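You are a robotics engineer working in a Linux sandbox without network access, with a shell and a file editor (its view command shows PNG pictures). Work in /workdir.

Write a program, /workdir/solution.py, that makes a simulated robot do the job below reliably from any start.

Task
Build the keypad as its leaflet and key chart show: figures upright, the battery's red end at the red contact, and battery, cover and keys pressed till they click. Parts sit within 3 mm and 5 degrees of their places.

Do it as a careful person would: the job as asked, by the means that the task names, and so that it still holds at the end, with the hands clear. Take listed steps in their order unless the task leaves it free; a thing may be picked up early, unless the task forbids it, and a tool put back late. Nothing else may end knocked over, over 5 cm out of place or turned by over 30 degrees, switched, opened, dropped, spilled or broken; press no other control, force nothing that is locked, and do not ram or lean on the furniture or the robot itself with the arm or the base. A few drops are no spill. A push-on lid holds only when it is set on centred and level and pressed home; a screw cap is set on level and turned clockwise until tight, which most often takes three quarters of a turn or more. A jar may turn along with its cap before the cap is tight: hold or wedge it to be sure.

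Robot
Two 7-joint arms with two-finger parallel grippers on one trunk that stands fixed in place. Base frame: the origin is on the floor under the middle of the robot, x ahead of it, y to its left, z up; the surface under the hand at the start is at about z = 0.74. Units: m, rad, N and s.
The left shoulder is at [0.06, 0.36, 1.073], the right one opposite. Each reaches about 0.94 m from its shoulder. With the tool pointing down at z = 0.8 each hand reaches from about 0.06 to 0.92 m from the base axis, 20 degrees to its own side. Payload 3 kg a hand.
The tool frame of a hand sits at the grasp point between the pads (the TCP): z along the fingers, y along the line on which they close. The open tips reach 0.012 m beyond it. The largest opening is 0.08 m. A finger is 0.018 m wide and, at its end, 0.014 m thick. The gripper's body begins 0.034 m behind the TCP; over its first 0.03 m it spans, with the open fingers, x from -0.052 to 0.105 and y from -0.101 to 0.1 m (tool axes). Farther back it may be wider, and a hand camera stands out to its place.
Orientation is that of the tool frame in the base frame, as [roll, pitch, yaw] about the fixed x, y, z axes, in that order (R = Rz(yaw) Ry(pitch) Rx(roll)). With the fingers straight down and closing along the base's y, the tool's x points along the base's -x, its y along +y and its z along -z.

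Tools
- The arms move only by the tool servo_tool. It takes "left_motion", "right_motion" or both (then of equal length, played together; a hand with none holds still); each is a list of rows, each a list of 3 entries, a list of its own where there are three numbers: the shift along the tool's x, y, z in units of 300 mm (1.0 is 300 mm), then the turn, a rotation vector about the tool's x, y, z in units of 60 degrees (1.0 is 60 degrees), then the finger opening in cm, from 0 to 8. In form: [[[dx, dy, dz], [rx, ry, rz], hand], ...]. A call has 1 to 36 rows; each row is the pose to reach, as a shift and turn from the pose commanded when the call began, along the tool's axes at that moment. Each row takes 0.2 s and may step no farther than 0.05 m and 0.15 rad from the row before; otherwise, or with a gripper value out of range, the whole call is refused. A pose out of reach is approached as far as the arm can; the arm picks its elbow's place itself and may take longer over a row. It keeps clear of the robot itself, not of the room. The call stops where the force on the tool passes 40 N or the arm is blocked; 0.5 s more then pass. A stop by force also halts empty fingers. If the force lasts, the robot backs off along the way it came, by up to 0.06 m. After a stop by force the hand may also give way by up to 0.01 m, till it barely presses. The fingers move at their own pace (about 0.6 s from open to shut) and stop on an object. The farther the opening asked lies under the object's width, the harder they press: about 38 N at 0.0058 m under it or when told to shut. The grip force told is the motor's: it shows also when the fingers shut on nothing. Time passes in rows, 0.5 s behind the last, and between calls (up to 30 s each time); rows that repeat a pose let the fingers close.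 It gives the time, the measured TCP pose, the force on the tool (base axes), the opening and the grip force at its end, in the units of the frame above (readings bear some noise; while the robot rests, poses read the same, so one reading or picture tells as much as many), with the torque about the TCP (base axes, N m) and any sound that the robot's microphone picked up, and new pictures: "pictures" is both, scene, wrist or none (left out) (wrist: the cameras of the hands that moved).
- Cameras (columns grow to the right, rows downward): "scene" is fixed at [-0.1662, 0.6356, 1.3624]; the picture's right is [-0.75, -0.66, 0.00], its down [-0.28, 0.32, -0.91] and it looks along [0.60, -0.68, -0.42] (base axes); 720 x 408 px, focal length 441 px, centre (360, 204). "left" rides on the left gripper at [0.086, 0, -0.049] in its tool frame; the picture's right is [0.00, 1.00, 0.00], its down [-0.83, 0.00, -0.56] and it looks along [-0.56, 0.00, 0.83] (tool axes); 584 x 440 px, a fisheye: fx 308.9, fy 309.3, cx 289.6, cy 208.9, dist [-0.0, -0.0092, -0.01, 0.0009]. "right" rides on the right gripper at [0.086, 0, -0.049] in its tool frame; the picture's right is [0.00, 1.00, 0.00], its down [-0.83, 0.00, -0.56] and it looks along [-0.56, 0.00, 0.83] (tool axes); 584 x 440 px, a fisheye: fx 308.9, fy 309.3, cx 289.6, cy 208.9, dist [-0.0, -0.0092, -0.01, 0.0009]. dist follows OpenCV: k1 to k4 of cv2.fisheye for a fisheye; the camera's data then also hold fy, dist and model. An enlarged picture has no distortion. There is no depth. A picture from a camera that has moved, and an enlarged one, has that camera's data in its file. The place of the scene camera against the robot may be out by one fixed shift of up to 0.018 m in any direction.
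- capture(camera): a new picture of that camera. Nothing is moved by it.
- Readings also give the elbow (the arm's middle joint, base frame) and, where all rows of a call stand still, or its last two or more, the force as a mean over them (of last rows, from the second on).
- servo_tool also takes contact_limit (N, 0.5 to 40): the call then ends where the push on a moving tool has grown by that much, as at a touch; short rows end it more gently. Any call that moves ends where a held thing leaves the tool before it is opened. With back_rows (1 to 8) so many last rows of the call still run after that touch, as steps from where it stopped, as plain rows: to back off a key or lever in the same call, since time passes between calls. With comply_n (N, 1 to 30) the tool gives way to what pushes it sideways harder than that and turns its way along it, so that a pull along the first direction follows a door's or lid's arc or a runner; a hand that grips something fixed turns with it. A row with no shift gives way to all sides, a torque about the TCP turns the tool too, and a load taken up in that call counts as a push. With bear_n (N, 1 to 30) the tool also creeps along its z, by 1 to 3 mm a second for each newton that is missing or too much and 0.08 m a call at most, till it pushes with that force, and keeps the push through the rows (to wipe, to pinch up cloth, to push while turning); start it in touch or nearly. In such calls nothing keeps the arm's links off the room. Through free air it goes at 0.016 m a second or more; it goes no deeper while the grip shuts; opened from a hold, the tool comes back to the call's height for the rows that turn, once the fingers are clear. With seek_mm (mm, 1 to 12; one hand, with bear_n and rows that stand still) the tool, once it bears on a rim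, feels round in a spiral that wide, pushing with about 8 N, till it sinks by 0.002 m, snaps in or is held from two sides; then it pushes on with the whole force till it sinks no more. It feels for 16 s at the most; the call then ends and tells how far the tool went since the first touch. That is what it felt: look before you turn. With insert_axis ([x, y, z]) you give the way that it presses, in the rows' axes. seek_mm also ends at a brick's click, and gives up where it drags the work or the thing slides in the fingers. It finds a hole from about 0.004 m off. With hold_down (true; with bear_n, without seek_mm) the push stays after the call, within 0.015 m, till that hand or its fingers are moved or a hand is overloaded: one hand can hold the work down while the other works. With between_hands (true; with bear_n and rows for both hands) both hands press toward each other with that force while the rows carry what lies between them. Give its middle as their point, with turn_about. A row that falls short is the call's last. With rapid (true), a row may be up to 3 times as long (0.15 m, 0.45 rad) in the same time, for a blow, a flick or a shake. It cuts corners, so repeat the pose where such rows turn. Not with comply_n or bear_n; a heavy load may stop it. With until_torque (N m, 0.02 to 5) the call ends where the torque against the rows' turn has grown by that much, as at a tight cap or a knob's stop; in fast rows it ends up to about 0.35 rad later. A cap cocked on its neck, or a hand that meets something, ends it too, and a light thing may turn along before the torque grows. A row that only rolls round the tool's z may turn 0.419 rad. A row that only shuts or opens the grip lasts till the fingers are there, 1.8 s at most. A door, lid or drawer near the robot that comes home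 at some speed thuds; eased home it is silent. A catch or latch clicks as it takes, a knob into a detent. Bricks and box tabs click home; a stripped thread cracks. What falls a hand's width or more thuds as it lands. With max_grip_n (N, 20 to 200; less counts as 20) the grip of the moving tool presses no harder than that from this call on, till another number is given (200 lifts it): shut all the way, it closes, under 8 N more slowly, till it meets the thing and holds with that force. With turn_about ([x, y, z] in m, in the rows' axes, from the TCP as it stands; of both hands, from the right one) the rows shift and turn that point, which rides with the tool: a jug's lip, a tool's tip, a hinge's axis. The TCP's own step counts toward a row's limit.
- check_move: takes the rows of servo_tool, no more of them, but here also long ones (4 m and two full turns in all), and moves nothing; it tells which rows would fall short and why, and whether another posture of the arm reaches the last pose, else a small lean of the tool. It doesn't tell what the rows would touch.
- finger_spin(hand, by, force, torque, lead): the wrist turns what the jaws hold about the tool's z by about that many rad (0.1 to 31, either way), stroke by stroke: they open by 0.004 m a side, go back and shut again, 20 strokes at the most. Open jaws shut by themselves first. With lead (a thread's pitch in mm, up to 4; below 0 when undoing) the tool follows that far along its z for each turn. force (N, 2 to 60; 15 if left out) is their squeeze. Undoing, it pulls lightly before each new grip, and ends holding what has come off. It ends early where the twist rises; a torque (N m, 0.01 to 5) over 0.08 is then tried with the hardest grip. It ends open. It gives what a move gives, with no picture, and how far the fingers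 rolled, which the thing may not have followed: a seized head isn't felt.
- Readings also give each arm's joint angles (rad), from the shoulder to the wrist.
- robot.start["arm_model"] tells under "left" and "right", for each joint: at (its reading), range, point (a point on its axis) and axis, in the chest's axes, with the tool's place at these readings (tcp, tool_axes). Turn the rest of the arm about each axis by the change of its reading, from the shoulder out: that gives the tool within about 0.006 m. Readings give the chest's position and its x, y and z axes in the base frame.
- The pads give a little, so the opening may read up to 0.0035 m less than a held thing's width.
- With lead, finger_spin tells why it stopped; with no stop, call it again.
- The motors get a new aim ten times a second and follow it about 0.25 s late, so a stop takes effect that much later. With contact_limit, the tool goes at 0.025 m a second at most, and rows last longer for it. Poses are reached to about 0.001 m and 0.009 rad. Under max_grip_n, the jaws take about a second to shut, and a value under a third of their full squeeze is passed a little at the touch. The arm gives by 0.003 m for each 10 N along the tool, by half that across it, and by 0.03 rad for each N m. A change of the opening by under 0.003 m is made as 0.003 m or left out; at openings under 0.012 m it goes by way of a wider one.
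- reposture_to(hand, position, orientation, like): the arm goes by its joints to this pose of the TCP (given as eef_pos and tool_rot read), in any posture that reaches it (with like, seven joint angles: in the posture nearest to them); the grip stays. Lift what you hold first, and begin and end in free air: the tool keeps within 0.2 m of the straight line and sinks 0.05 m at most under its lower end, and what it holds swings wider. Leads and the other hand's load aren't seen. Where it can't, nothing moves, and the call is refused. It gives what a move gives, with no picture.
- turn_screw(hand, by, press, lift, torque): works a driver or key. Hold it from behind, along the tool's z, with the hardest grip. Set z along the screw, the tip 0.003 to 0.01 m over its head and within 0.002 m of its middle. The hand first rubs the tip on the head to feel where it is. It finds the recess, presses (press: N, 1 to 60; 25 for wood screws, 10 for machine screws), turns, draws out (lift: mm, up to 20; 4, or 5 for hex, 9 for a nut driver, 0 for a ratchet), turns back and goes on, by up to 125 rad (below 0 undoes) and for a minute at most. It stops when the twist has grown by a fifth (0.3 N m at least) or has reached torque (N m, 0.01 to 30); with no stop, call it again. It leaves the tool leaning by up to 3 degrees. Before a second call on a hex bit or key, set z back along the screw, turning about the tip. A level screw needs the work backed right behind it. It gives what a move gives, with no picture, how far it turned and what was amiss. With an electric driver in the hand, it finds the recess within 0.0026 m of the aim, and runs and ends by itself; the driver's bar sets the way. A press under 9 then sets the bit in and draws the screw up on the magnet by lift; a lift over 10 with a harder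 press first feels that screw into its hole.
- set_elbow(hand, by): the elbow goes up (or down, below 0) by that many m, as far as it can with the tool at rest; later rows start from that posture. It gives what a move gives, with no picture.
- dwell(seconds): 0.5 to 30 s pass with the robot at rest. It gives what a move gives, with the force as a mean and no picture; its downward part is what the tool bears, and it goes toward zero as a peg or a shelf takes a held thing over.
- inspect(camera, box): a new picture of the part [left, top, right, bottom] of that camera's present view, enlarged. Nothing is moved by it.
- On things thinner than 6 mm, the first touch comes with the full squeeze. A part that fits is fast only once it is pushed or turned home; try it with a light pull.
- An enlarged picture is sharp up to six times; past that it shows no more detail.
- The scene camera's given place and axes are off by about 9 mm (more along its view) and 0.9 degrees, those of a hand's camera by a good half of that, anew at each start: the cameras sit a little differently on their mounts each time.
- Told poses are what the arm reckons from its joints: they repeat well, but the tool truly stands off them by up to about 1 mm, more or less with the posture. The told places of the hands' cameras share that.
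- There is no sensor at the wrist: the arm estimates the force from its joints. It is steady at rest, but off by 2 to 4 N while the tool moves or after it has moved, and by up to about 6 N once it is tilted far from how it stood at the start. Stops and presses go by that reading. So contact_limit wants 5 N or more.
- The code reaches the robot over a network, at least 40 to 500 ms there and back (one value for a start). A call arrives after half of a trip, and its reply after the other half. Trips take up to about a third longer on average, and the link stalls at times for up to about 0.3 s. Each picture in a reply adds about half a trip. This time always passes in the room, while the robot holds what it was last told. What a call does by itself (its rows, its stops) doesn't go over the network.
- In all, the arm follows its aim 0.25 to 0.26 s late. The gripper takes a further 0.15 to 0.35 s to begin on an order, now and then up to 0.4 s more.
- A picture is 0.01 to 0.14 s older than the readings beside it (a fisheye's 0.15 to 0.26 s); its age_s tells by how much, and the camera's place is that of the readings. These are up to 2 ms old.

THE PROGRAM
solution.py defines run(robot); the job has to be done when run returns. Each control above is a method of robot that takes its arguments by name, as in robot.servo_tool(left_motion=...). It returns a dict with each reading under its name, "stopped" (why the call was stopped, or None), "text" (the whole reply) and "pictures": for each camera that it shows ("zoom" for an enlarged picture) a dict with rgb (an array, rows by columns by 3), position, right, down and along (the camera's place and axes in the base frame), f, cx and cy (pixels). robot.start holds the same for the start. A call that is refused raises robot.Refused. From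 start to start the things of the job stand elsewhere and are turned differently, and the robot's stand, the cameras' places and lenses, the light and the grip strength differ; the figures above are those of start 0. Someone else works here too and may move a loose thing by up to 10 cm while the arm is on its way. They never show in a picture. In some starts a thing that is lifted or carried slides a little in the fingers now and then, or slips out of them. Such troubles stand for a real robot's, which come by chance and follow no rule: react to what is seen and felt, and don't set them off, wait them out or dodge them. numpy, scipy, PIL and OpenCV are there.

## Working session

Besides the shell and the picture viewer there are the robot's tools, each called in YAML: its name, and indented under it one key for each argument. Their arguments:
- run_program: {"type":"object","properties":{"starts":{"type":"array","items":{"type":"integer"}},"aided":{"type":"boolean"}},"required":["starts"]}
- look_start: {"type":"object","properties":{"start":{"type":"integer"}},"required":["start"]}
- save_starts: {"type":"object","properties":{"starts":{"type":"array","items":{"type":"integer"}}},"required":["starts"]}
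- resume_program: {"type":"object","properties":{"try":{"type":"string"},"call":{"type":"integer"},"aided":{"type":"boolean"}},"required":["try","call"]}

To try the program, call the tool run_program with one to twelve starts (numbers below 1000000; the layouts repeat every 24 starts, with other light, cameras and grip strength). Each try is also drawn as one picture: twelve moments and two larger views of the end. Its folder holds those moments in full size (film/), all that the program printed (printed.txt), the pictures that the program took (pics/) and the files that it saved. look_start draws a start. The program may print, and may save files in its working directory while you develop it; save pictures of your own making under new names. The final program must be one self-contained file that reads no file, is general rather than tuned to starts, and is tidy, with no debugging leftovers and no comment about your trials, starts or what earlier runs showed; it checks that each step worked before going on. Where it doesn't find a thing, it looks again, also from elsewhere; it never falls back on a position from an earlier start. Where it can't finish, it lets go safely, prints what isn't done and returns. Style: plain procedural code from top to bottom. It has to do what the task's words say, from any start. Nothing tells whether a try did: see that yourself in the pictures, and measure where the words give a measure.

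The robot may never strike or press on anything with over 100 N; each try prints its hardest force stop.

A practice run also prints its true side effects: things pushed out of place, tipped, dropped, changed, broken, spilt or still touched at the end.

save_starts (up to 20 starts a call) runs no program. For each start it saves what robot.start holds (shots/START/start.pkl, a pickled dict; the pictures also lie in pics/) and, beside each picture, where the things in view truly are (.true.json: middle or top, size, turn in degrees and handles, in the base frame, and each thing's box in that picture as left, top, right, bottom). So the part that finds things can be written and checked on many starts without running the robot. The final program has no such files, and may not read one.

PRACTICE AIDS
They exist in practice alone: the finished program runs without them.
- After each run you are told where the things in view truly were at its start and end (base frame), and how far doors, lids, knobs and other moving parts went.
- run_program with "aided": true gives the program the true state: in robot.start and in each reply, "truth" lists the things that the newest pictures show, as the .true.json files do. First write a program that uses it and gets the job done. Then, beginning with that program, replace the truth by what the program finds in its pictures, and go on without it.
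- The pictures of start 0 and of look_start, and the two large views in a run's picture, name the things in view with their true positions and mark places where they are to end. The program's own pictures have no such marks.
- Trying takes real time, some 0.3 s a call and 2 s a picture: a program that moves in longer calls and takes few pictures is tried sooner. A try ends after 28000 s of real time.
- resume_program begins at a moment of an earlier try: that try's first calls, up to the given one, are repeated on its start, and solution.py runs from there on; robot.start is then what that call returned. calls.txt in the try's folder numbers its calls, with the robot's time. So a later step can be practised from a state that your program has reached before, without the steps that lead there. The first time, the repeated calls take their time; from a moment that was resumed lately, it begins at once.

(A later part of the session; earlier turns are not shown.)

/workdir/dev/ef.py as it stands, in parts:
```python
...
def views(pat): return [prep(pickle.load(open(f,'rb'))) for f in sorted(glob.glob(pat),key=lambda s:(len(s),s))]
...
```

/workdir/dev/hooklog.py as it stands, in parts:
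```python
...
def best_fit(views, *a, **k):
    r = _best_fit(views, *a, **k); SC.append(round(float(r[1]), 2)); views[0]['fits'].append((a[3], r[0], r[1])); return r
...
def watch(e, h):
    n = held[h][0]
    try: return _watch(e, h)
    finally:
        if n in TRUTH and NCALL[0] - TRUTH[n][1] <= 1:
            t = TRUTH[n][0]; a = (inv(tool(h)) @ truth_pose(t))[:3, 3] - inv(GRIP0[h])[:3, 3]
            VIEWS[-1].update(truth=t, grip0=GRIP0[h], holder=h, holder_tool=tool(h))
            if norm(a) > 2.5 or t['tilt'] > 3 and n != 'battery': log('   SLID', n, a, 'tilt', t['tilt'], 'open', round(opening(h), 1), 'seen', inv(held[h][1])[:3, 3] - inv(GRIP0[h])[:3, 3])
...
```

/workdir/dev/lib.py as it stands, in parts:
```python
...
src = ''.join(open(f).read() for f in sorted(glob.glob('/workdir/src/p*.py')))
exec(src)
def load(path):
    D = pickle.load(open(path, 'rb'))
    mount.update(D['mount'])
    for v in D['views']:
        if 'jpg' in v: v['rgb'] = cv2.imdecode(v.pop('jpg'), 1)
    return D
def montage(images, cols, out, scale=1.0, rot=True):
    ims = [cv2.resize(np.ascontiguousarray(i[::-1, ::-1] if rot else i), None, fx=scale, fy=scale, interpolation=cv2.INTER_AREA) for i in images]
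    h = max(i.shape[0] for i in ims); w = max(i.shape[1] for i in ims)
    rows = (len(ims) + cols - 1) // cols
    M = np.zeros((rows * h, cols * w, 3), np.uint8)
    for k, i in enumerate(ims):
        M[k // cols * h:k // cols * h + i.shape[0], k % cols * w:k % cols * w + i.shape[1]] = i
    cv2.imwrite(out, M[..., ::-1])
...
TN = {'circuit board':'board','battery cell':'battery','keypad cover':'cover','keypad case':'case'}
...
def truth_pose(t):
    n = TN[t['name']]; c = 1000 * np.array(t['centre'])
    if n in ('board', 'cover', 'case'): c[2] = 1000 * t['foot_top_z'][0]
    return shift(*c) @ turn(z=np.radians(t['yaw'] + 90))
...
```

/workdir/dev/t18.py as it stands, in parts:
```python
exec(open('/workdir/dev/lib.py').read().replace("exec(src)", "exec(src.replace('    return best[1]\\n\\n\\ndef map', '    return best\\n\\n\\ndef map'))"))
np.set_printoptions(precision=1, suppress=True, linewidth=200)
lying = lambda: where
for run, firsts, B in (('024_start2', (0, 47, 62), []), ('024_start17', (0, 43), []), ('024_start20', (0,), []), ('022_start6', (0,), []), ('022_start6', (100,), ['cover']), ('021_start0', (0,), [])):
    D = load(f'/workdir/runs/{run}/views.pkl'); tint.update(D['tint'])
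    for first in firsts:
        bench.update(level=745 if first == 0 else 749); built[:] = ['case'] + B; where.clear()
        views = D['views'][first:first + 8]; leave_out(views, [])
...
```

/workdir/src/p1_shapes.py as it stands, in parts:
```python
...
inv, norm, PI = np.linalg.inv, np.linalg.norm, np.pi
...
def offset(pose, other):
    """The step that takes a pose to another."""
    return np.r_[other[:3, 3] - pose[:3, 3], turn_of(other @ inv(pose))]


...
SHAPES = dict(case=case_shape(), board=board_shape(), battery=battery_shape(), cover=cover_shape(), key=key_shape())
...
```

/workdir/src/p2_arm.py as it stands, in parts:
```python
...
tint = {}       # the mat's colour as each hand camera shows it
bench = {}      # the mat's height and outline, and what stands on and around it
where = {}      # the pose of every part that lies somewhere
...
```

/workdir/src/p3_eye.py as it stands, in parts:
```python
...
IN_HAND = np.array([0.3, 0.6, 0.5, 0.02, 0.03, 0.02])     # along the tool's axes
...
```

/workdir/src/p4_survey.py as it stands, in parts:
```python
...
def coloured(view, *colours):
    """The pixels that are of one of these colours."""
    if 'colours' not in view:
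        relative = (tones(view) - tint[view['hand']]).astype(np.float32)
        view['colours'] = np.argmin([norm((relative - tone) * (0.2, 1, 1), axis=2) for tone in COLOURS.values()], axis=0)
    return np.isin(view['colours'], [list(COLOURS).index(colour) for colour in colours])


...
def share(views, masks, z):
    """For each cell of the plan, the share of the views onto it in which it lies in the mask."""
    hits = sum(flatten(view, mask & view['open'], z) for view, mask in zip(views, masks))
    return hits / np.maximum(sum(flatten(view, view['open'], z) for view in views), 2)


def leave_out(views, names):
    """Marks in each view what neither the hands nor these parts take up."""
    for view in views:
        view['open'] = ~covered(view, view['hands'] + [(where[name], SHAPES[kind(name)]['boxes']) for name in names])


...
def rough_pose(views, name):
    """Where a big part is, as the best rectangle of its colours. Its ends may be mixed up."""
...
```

View /workdir/dev/m.png

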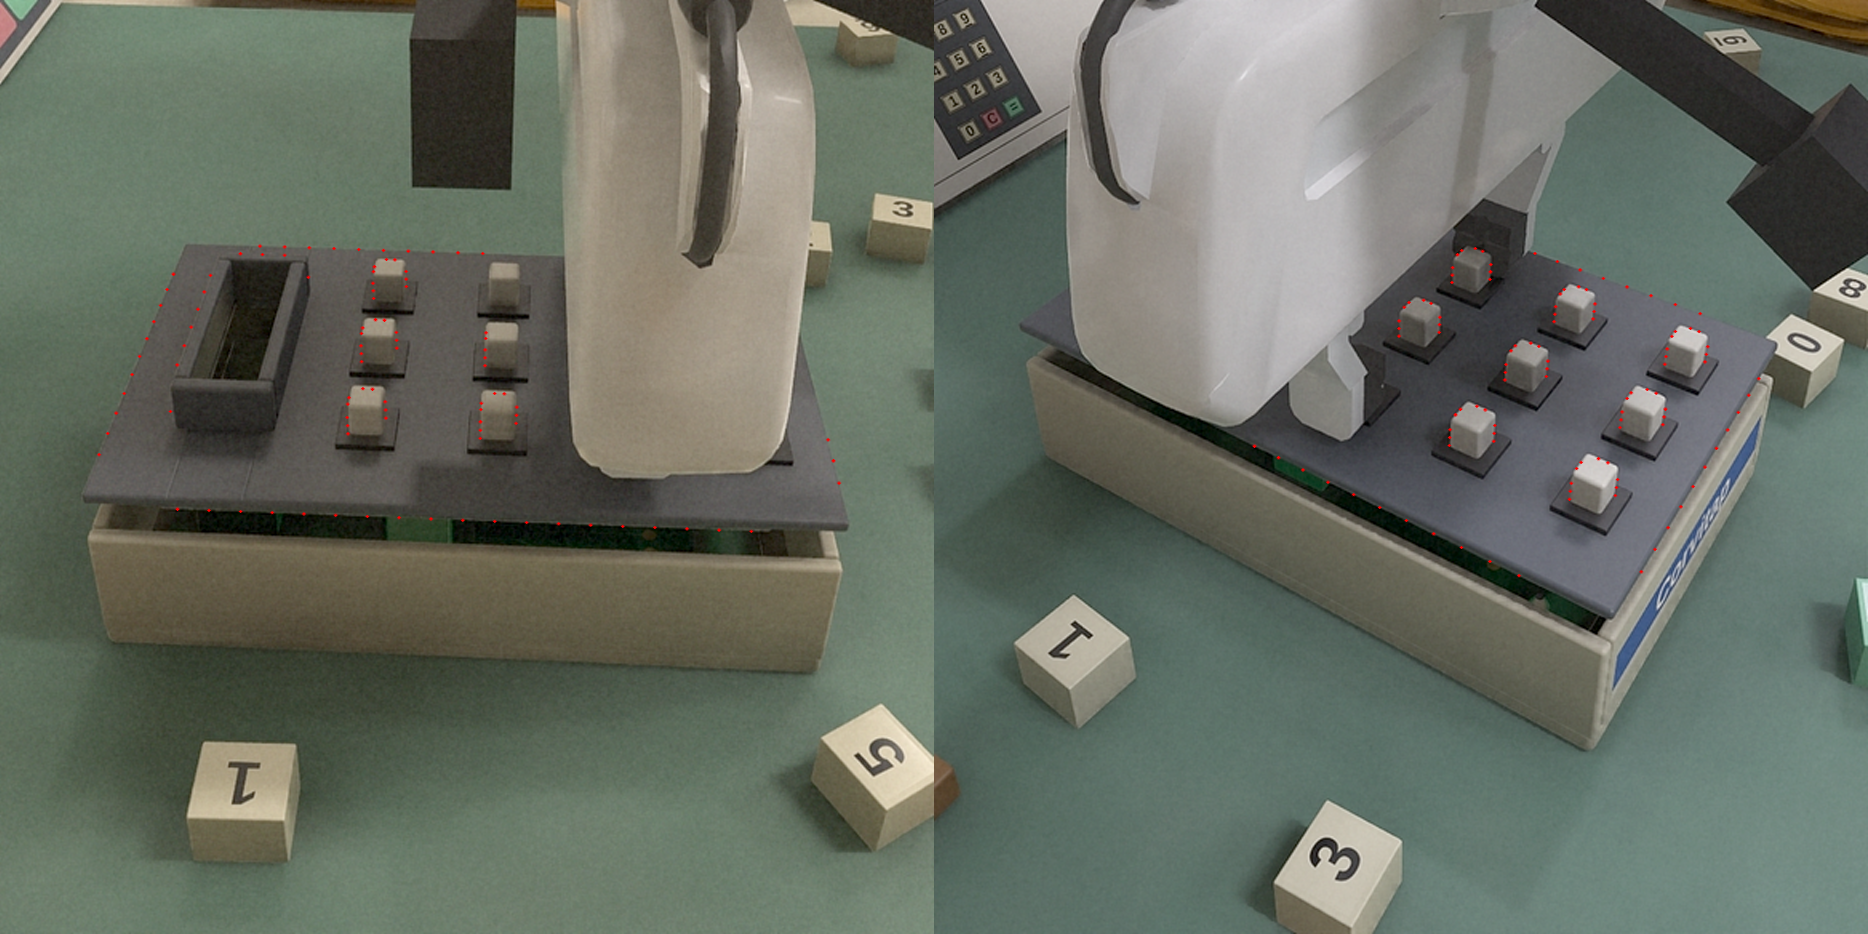

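```bash
cd /workdir; cat > dev/t19.py <<'EOF'
exec(open('/workdir/dev/lib.py').read().replace("exec(src)", "exec(src.replace('    return best[1]\\n\\n\\ndef map', '    return best\\n\\n\\ndef map'))"))
np.set_printoptions(precision=1, suppress=True, linewidth=200)
lying = lambda: where
F = SHAPES['cover']; E = F['edges']
plate = (abs(E[:, 0]) > 80) | (abs(E[:, 1]) > 45); window = ~plate & (E[:, 0] > 40); stems = ~plate & ~window
for run, cy in (('025_start2', -145), ('025_start4', 5), ('025_start20', -145), ('024_start17', None)):
    D = load(f'/workdir/runs/{run}/views.pkl')
    for v in D['views']:
        if 'truth' not in v or TN[v['truth']['name']] != 'cover': continue
        where.clear(); where.update(v['where'])
        T = truth_pose(v['truth']); c = [f[1] for f in v['fits'] if f[0][0] == 'case'][-1]
        G = v['holder_tool'] @ inv(v['grip0'])
        out = [f"case {c[:3, 3] - (740, cy or 65, 749)} truth {T[:3, 3] - (740, cy or 65, 779)} grip0 {offset(T, G)[:3]}"]
        for nm, sel in (('all', plate | ~plate), ('plate', plate), ('stems', stems), ('st+pl', stems | plate)):
            p, sc = best_fit([v], dict(F, edges=E[sel]), [G], IN_HAND * 8, ['cover'], v['holder_tool'], 12)
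            out.append(f'{nm} {sc:.2f} {offset(T, p)[:3]}')
        p, sc = best_fit([v], F, [G], np.array([3, 3, 0.05, 0.03, 0.03, 0.03]), ['cover'], v['holder_tool'], 12)
        print(v['n'], *out, f'zfix {sc:.2f} {offset(T, p)[:3]}')
D = load('/workdir/runs/025_start2/views.pkl'); tint.update(D['tint']); bench.update(level=749); views = D['views'][58:66]; leave_out(views, [])
print(rough_pose(views, 'case'))
ims = []
for cols in (('cream', 'white'), ('board',), ('mat',), ('slate',)):
    ims.append(np.uint8(255 * np.dstack([share(views, [coloured(v, *cols) for v in views], 769)[100:400, 150:500]] * 3).clip(0, 1)))
montage(ims + [v['rgb'][::2, ::2] for v in views[4:]], 4, '/workdir/dev/m.png', 1.2)
EOF
python3 dev/t19.py
```

```text
51 case [-0.3  0.5  0.2] truth [ 1.  1. 35.] grip0 [-0.3 -0.5  0.7] all 0.53 [-0.8  2.   0.9] plate 0.51 [-1.6  1.   0. ] stems 0.59 [-0.6 -0.9 -0.6] st+pl 0.54 [-0.8  1.9  0.9] zfix 0.52 [-0.8  1.7  0.7]
52 case [ 0.   0.2 -0.3] truth [ 0. -2.  8.] grip0 [0.1 0.3 1.5] all 0.63 [-0.8  2.6  2. ] plate 0.87 [-0.8  2.7  2.1] stems 0.66 [-0.5 -0.4  0.2] st+pl 0.67 [-0.8  2.6  2. ] zfix 0.61 [-0.7  2.1  1.6]
53 case [-0.   0.2 -0.1] truth [ 0. -1.  7.] grip0 [0.3 0.4 1.5] all 0.58 [-0.3  2.2  2.2] plate 0.81 [0.1 1.4 1.4] stems 0.51 [ 0.7 -1.1  0.2] st+pl 0.61 [-0.3  2.2  2.1] zfix 0.56 [-0.2  1.4  1.5]
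54 case [ 0.1  0.2 -0.3] truth [ 0. -2.  8.] grip0 [0.3 0.2 1.2] all 0.58 [-0.4  2.6  1.5] plate 0.85 [-0.3  2.6  1.5] stems 0.60 [-0.2  0.1  0.2] st+pl 0.60 [-0.4  2.5  1.5] zfix 0.58 [-0.3  2.3  1.3]
55 case [-0.   0.1 -0.3] truth [ 0. -4.  8.] grip0 [0.4 0.2 1.2] all 0.55 [-0.1  2.6  2.4] plate 0.85 [-0.   2.6  2.4] stems 0.62 [ 0.1 -0.3  0.7] st+pl 0.60 [-0.   2.6  2.4] zfix 0.51 [0.2 1.2 1.2]
56 case [ 0.2  0.1 -0.2] truth [ 1. -3.  8.] grip0 [-0.6  0.1  0.9] all 0.61 [-0.7  2.6  1.7] plate 0.88 [-0.7  2.6  1.7] stems 0.69 [-0.3 -0.3 -0.1] st+pl 0.64 [-0.7  2.6  1.7] zfix 0.57 [-0.5  1.7  0.9]
57 case [-0.  -0.1 -0.3] truth [ 1. -2.  8.] grip0 [-0.2 -0.5  0.4] all 0.60 [-0.7  1.5  1.1] plate 0.87 [-0.7  1.6  1.1] stems 0.61 [-0.5 -1.3 -0.6] st+pl 0.64 [-0.7  1.5  1.1] zfix 0.54 [-0.6  0.7  0.4]
47 case [-1.4  1.1  0.6] truth [ 0.  2. 34.] grip0 [-0.  -0.6  1.3] all 0.69 [-1.3  0.4  0.5] plate 0.47 [-1.1  0.6  0.6] stems 0.84 [-0.9 -0.3  0.1] st+pl 0.69 [-1.3  0.4  0.5] zfix 0.70 [-1.7  1.4  1.3]
48 case [-1.4  0.9  0.4] truth [ 0.  0. 10.] grip0 [-0.3  0.2  1.6] all 0.72 [-2.3  2.1  1.5] plate 0.95 [-2.   0.7  0.1] stems 0.81 [-1.3  0.4  0.2] st+pl 0.72 [-2.3  2.1  1.5] zfix 0.72 [-2.3  2.2  1.6]
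49 case [-1.3  0.9  0.4] truth [ 1. -1.  7.] grip0 [-0.4 -0.3  2.9] all 0.74 [-2.2  1.8  2.6] plate 0.89 [-2.   0.5  1.4] stems 0.81 [-1.4  0.5  1.6] st+pl 0.74 [-2.2  1.8  2.6] zfix 0.74 [-2.3  2.   2.9]
55 case [-0.8  0.6  0.4] truth [ 0.  1. 35.] grip0 [-0.  -0.4  0.6] all 0.71 [-1.   0.6  0.8] plate 0.80 [-1.  -0.6 -0.5] stems 0.83 [-0.5 -0.1  0.3] st+pl 0.71 [-1.   0.6  0.8] zfix 0.71 [-0.8  0.4  0.6]
56 case [2.5 0.7 0.8] truth [ 0. -1.  9.] grip0 [-0.3 -0.6  0.8] all 0.69 [-1.1  0.2  1.2] plate 0.94 [ 0.  -0.5  0.5] stems 0.83 [-0.7 -0.5  0.8] st+pl 0.69 [-1.1  0.2  1.2] zfix 0.68 [-0.9 -0.2  0.8]
57 case [-0.8  0.7  0.9] truth [3. 0. 9.] grip0 [-0.3 -0.5  0.6] all 0.68 [-1.1  0.5  1.8] plate 0.91 [-1.1 -0.9  0.3] stems 0.83 [-0.5 -0.4  1.1] st+pl 0.67 [-1.1  0.5  1.8] zfix 0.64 [-0.4 -0.7  0.6]
58 case [-0.7  0.7  0.8] truth [0. 0. 9.] grip0 [ 0.4 -0.5  0.7] all 0.68 [-0.7 -0.   1. ] plate 0.92 [ 0.4 -0.7  0.2] stems 0.80 [-0.4 -0.5  0.7] st+pl 0.68 [-0.7 -0.   1. ] zfix 0.67 [-0.5 -0.3  0.7]
65 case [ 0.5 -1.2  1.8] truth [ 1. -2. 34.] grip0 [-0.1  0.4  0.6] all 0.74 [-1.2  0.2  2.1] plate 0.87 [-1.1 -0.8  1.2] stems 0.90 [-0.5 -1.   1.5] st+pl 0.74 [-1.2  0.2  2.1] zfix 0.67 [-0.5 -1.4  0.6]
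66 case [ 0.3 -1.5  1.5] truth [ 1. -2. 10.] grip0 [-0.   0.5  0.6] all 0.75 [-1.2  0.2  2.6] plate 0.96 [-1.  -1.1  1.3] stems 0.88 [-0.4 -1.3  1.7] st+pl 0.75 [-1.2  0.2  2.6] zfix 0.64 [-0.5 -1.8  0.5]
(0.5446362495422363, array([[   0.,    1.,    0.,  737.],
       [  -1.,    0.,    0., -733.],
       [   0.,    0.,    1.,  749.],
       [   0.,    0.,    0.,    1.]]))
```

View /workdir/dev/m.png

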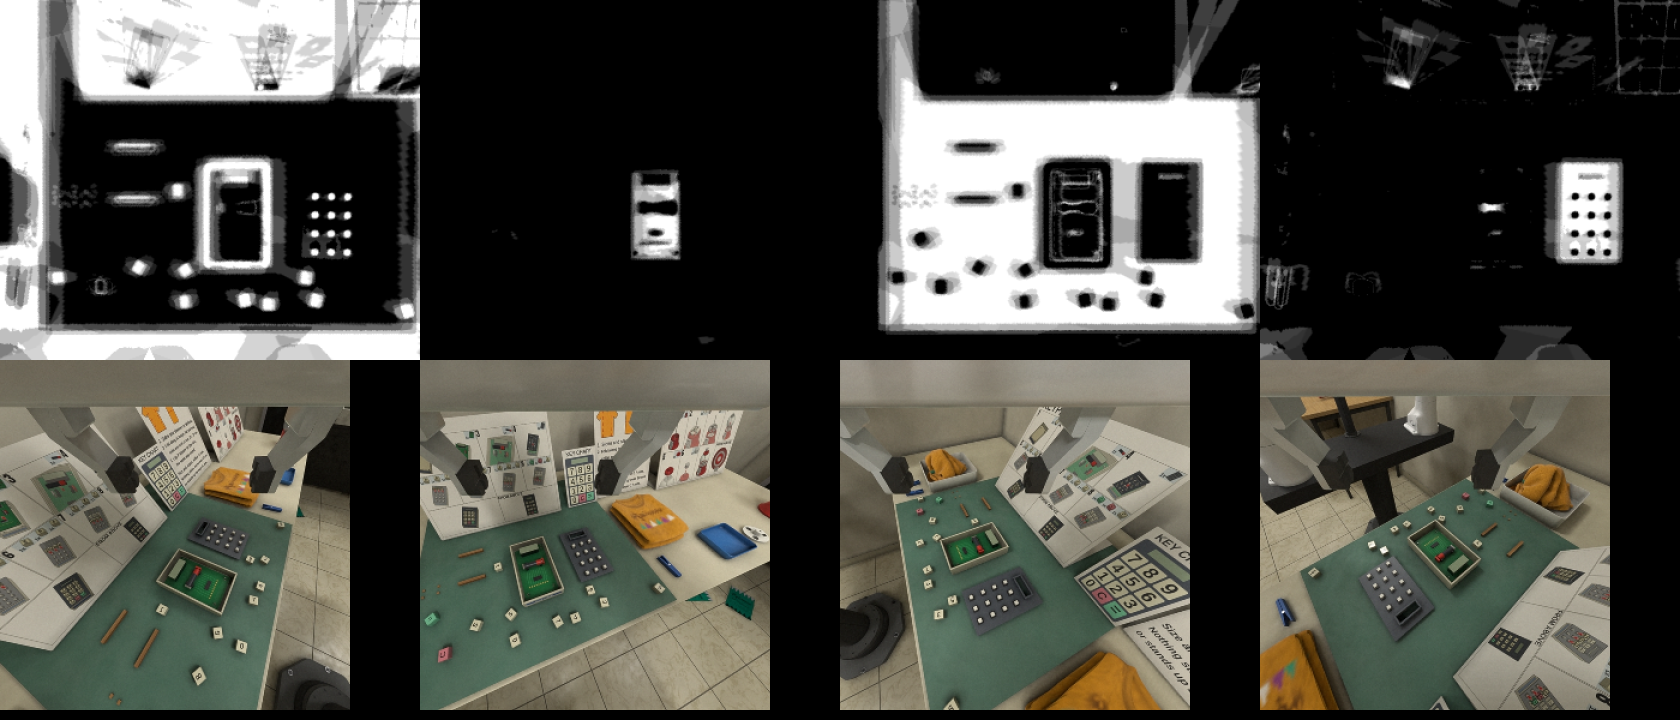

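```bash
cd /workdir; wc -l src/*; cat src/p1*.py
```

```text
  242 src/p1_shapes.py
  271 src/p2_arm.py
  258 src/p3_eye.py
  303 src/p4_survey.py
  150 src/p5_plan.py
  272 src/p6_work.py
 1496 total
"""Builds the keypad in the leaflet's order: board, battery, cover, then the keys row by row.

Lengths are in mm and angles in rad. A pose is a 4 x 4 matrix, a box is (x0, x1, y0, y1, z0, z1).
A part's own frame has x toward the display, y to the left and z up, as it sits in the keypad.
Parts are found by their colours in wide pictures and measured by fitting their edges in close ones.
"""
from itertools import islice, product

import cv2
import numpy as np
from scipy import ndimage
from scipy.spatial.transform import Rotation

inv, norm, PI = np.linalg.inv, np.linalg.norm, np.pi


# ------------------------------------------------------------------------------------- geometry

def shift(x=0, y=0, z=0):
    pose = np.eye(4)
    pose[:3, 3] = x, y, z
    return pose


def turn(x=0, y=0, z=0):
    """The pose that turns by this rotation vector."""
    pose = np.eye(4)
    pose[:3, :3] = cv2.Rodrigues(np.array([x, y, z], float))[0]
    return pose


def turn_of(pose):
    return Rotation.from_matrix(pose[:3, :3]).as_rotvec()


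def carry(pose, points):
    return np.asarray(points, float) @ pose[:3, :3].T + pose[:3, 3]


def unit(vectors):
    return vectors / (norm(vectors, axis=-1, keepdims=True) + 1e-12)


def wrap(angle):
    return (angle + PI) % (2 * PI) - PI


def nudged(pose, step):
    """The pose shifted by step[:3] and turned about its own origin by step[3:], in base axes."""
    moved = turn(*step[3:]) @ pose
    moved[:3, 3] = pose[:3, 3] + step[:3]
    return moved


def offset(pose, other):
    """The step that takes a pose to another."""
    return np.r_[other[:3, 3] - pose[:3, 3], turn_of(other @ inv(pose))]


def near(pose, other, distance, angle):
    step = offset(pose, other)
    return norm(step[:3]) < distance and norm(step[3:]) < angle


def corners(box, margin=0):
    return np.array(list(product(*np.reshape(box, (3, 2)) + (-margin, margin))), float)


def skin(boxes, spacing):
    """Points all over the faces of the boxes."""
    points = []
    for box in boxes:
        low, high = np.reshape(box, (3, 2)).T
        grid = np.array(list(product(*[np.linspace(a, b, int((b - a) / spacing) + 2) for a, b in zip(low, high)])))
        points.append(grid[((grid == low) | (grid == high)).any(axis=1)])
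    return np.vstack(points)


def mirrored(boxes):
    """The boxes and their mirror images in y."""
    return [twin for x0, x1, y0, y1, z0, z1 in boxes for twin in ((x0, x1, y0, y1, z0, z1), (x0, x1, -y1, -y0, z0, z1))]


# ---------------------------------------------------------------------------------------- shapes
# An edge point is a row: place, direction, the normals of its two faces, the radius of its
# rounding, and whether it also shows where both faces are in view (else only as an outline).

def box_edges(box, radius, spacing, foot=False, crease=False):
    core = np.reshape(box, (3, 2)) + (radius, -radius)
    axes, rows = np.eye(3), []
    for a, i, j in product(range(3), (0, 1), (0, 1)):
        b, c = (a + 1) % 3, (a + 2) % 3
        first, second = axes[b] * (2 * i - 1), axes[c] * (2 * j - 1)
        length = core[a, 1] - core[a, 0]
        count = int(length / spacing + 0.6) if foot or (first + second)[2] >= 0 else 0
        for k in range(count):
            place = axes[a] * (core[a, 0] + length * (0.1 + 0.8 * (k + 0.5) / count))
            place += axes[b] * core[b, i] + axes[c] * core[c, j]
            rows.append(np.r_[place, axes[a], first, second, radius, crease])
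    return rows


def painted_line(start, end, normal, count):
    start, end = np.array(start, float), np.array(end, float)
    return [np.r_[start + s * (end - start), unit(end - start), normal, normal, 0, 1]
            for s in np.linspace(0.1, 0.9, count)]


def painted_ring(x, y, z, radius, count):
    return [np.r_[x + radius * np.cos(a), y + radius * np.sin(a), z, -np.sin(a), np.cos(a), 0, 0, 0, 1, 0, 0, 1, 0, 1]
            for a in np.arange(count) * 2 * PI / count]


def shape(boxes, edges, inset, handles=()):
    """A part's boxes and edges. A handle is a box to grip, the axes to close along, the depths of grip and a cost."""
    boxes = np.array(boxes, float)
    bounds = np.c_[boxes[:, ::2].min(axis=0), boxes[:, 1::2].max(axis=0)].ravel()
    return dict(boxes=boxes, cores=boxes + inset * np.array([1, -1] * 3), bounds=bounds, edges=np.array(edges),
                skin=skin(boxes, 6), handles=handles)


def case_shape():
    walls = mirrored([(-86, 86, 48, 52, 0, 36)]) + [(-86, -82, -52, 52, 0, 36), (82, 86, -52, 52, 0, 36)]
    edges = box_edges((-86, 86, -52, 52, 0, 36), 1.7, 8, foot=True)
    for wall in walls:
        inward = -unit(corners(wall).mean(axis=0) * (1, 1, 0))
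        edges += [row for row in box_edges(wall, 1.7, 9) if (row[6:9] + row[9:12]) @ (inward + (0, 0, 1)) > 1.9]
    for side, z in ((-1, 15), (1, 27.2)):
        edges += painted_line((-86, -45, z), (-86, 45, z), (-1, 0, 0), 8)
        edges += painted_line((-86, 44.9 * side, 15), (-86, 44.9 * side, 27.2), (-1, 0, 0), 4)
        edges += painted_ring(-62, 34 * side, 10.7, 6, 6) + painted_ring(64, 37 * side, 10.7, 6, 6)
    return shape([(-86, 86, -52, 52, 0, 11)] + walls, edges, 0.9)


def board_shape():
    plate, display, chip = (-75, 75, -44, 44, 0, 1.6), (46.7, 66.9, -26.9, 26.9, 0, 23), (-35, -25, -12, 12, 0, 4.5)
    contacts = mirrored([(3.1, 18.9, 25.6, 30, 0, 15.6)])
    clips = mirrored([(0.8, 3.6, 16.2, 22, 0, 13.1), (18.5, 21.3, 16.2, 22, 0, 13.1)])
    edges = box_edges(plate, 0.3, 8, foot=True) + box_edges(display, 0.4, 6, crease=True) + box_edges(chip, 0.3, 7)
    for box in contacts + clips:
        edges += box_edges(box, 0.45, 4.5)
    for k in range(9):
        edges += painted_ring(-46.8, 26.5 - 6.02 * k, 1.6, 1.76, 4)
    for x, y in ((-63.2, 34), (-63.2, -34), (62.8, -37)):
        edges += painted_ring(x, y, 1.6, 2.9, 6)
    handles = [(display, 'y', (13, 9), 0), (display, 'x', (13, 9), 0.3), ((3.1, 18.9, -30, 30, 0, 15.6), 'y', (6, 4.5), 0.8)]
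    return shape([plate, display, chip] + contacts + clips, edges, 0.3, handles)


def battery_shape():
    """The red end points along -y."""
    edges = box_edges((-6.9, 6.9, -28.5, 30, -6.9, 6.9), 6.9, 3, foot=True)
    for angle in np.arange(16) * PI / 8:
        out, along = np.array([np.cos(angle), 0, np.sin(angle)]), np.array([-np.sin(angle), 0, np.cos(angle)])
        edges.append(np.r_[6.9 * out + (0, -9, 0), along, out, out, 0, 1])
        edges.append(np.r_[6.1 * out + (0, -22.7, 0), along, out, 0, -1, 0, 0.8, 0])
        edges.append(np.r_[6.1 * out + (0, 24.2, 0), along, out, 0, 1, 0, 0.8, 0])
    body = (-7, 7, -25, 25, -7, 7)
    handles = [((-7, 7, y - 1, y + 1, -7, 7), 'x', (11.5, 10), abs(y) / 10) for y in (0, 5, -5, 14, -14)]
    return shape([body], edges, 2.3, handles + [(body, 'y', (11.5, 10), 0.5)])


def cover_shape():
    plate, window = (-85.6, 85.6, -51.8, 51.8, 6.1, 9), (46.1, 70.1, -28.9, 28.9, 8, 21.6)
    stems = [(x - 4.14, x + 4.14, y - 4.14, y + 4.14, 8, 20) for x, y in product(ROWS, COLUMNS)]
    edges = box_edges(plate, 1.3, 9, foot=True) + box_edges(window, 0.9, 9)
    for stem in stems:
        edges += box_edges(stem, 1.3, 3)
    handles = [((x - 4, x + 4, -31.1, 31.1, 8, 20), 'y', (8,), abs(x) / 80) for x in ROWS]
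    handles += [((x - 35.1, x + 4.1, y - 4, y + 4, 8, 20), 'x', (8,), 0.3 + abs(x - 15) / 80 + abs(y) / 30)
                for x, y in product(ROWS[:3], COLUMNS)]
    handles += [(window, 'xy', (10.5,), 0.8)]
    return shape([plate, window, (-81, 81, -47, 47, 0, 8)] + stems, edges, 0.65, handles)


def key_shape():
    box = (-9, 9, -10, 10, -7.37, 7.37)
    return shape([box], box_edges(box, 0.3, 2.2, foot=True, crease=True), 0.3, [(box, 'xyz', (5.5, 4.5, 9, 12, 3.5), 0)])


ROWS, COLUMNS = (24, -7, -38, -69), (27, 0, -27)
KEYS = tuple('7894561230C=')
PARTS = ('board', 'battery', 'cover') + KEYS
BIG = ('case', 'board', 'cover')
SHAPES = dict(case=case_shape(), board=board_shape(), battery=battery_shape(), cover=cover_shape(), key=key_shape())

# What each part sits on, and its pose there when it is home.
SEATS = dict(board=('case', shift(1.2, 0, 11)), battery=('board', shift(11, 0, 10)), cover=('case', shift(0, 0, 30)))
SEATS.update({key: ('cover', shift(x, y, 18.4)) for key, (x, y) in zip(KEYS, product(ROWS, COLUMNS))})

# The keys' figures, each as 24 rows of 16 dots that lie 0.65 mm apart.
FIGURES = {
    '7': '0000000000001ff81ff800380030007000e000e001c001c0038003800380070007000700000000000000000000000000',
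    '8': '00000000000007e00ff01c781c381c381c700fe007e01e701c383c381c381c381ff00fe0000000000000000000000000',
    '9': '00000000000007e00ff01e701c381c381c381c381e780ff807b8003800381e700ff007e00000000000003ffc3ffc0000',
    '4': '00000000000000f001f001f003f0077006700e701c70187038703ffc3ffc007000700070000000000000000000000000',
    '5': '0000000000001ff01ff01c001c001c001cc01ff01ff81c380038003808381c381ff00fe0018000000000000000000000',
    '6': '00000000000003e00ff00e701c301c001c001ff01ff01c381c381c381c381e380ff007e00000000000003ffc3ffc0000',
    '1': '00000000000001c007c00fc00dc001c001c001c001c001c001c001c001c001c01ffc1ffc000000000000000000000000',
    '2': '00000000000007e00ff01e781c380038007800f001e003c007800f001e001c001ff81ff8000000000000000000000000',
    '3': '00000000000007e00ff01e781c380038007003e003e001f0003800381c381e780ff007e0000000000000000000000000',
    '0': '00000000000007e00ff00e701c381c381c381c381c381c381c381c381c380e700ff007e0000000000000000000000000',
    'C': '00000000000003e00ff81ffc3c1e380c700070007000700070007800380e3c1e1ffc0ff8008000000000000000000000',
    '=': '00000000000000000000000000003ff83ff800000000000000003ff83ff8000000000000000000000000000000000000',
}

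# The hand in the tool frame. A finger's y counts from its pad's face.
DOWN = np.diag([-1.0, 1, -1, 1])
TIP = 12.4
FINGER = [(-9, 9, 0, 14.4, -4.4, TIP), (-10.5, 10.5, 2, 19, -9, -4.4), (-10.5, 10.5, 5, 23, -15, -9),
          (-10.5, 10.5, 8, 26, -34, -15)]
PALM = [(-17, 17, -103, 103, -48, -34), (-23, 23, -103, 103, -64, -48), (-33, 33, -103, 103, -110, -64),
        (-52, -23, -16, 16, -85, -45), (23, 112, -15, 15, -85, -57), (73, 93, -15, 15, -57, -44)]
WRIST = [(-55, 55, -55, 55, -260, -110)]
FINGER_SKIN, PALM_SKIN = skin(FINGER, 3.5), np.vstack([skin(PALM, 9), skin(PALM[::3], 3), skin(WRIST, 25)])


def kind(name):
    return name if name in SHAPES else 'key'


def bottom(name, pose):
    return carry(pose, SHAPES[kind(name)]['skin'])[:, 2].min()


def hand_boxes(opening):
    return np.array(mirrored(np.add(FINGER, np.array([0, 0, 1, 1, 0, 0]) * opening / 2)) + PALM + WRIST)


def hand_skin(opening):
    finger = FINGER_SKIN + (0, opening / 2, 0)
    return np.vstack([finger, finger * (1, -1, 1), PALM_SKIN])


def finger_shape(opening):
    """The lines on the fingers that their own camera sees."""
    edges = []
    for side in (1, -1):
        for y0, z0, y1, z1, count in ((9.35, -5, 9.35, 8.5, 8), (14.3, -5, 14.3, 7.5, 6), (2, 9.6, 12, 9.6, 10)):
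            start, end = (9, side * (opening / 2 + y0), z0), (9, side * (opening / 2 + y1), z1)
            edges += painted_line(start, end, (1, 0, 0), count)
    return shape([(-1, 1, -1, 1, -40, -38)], edges, 0)
```

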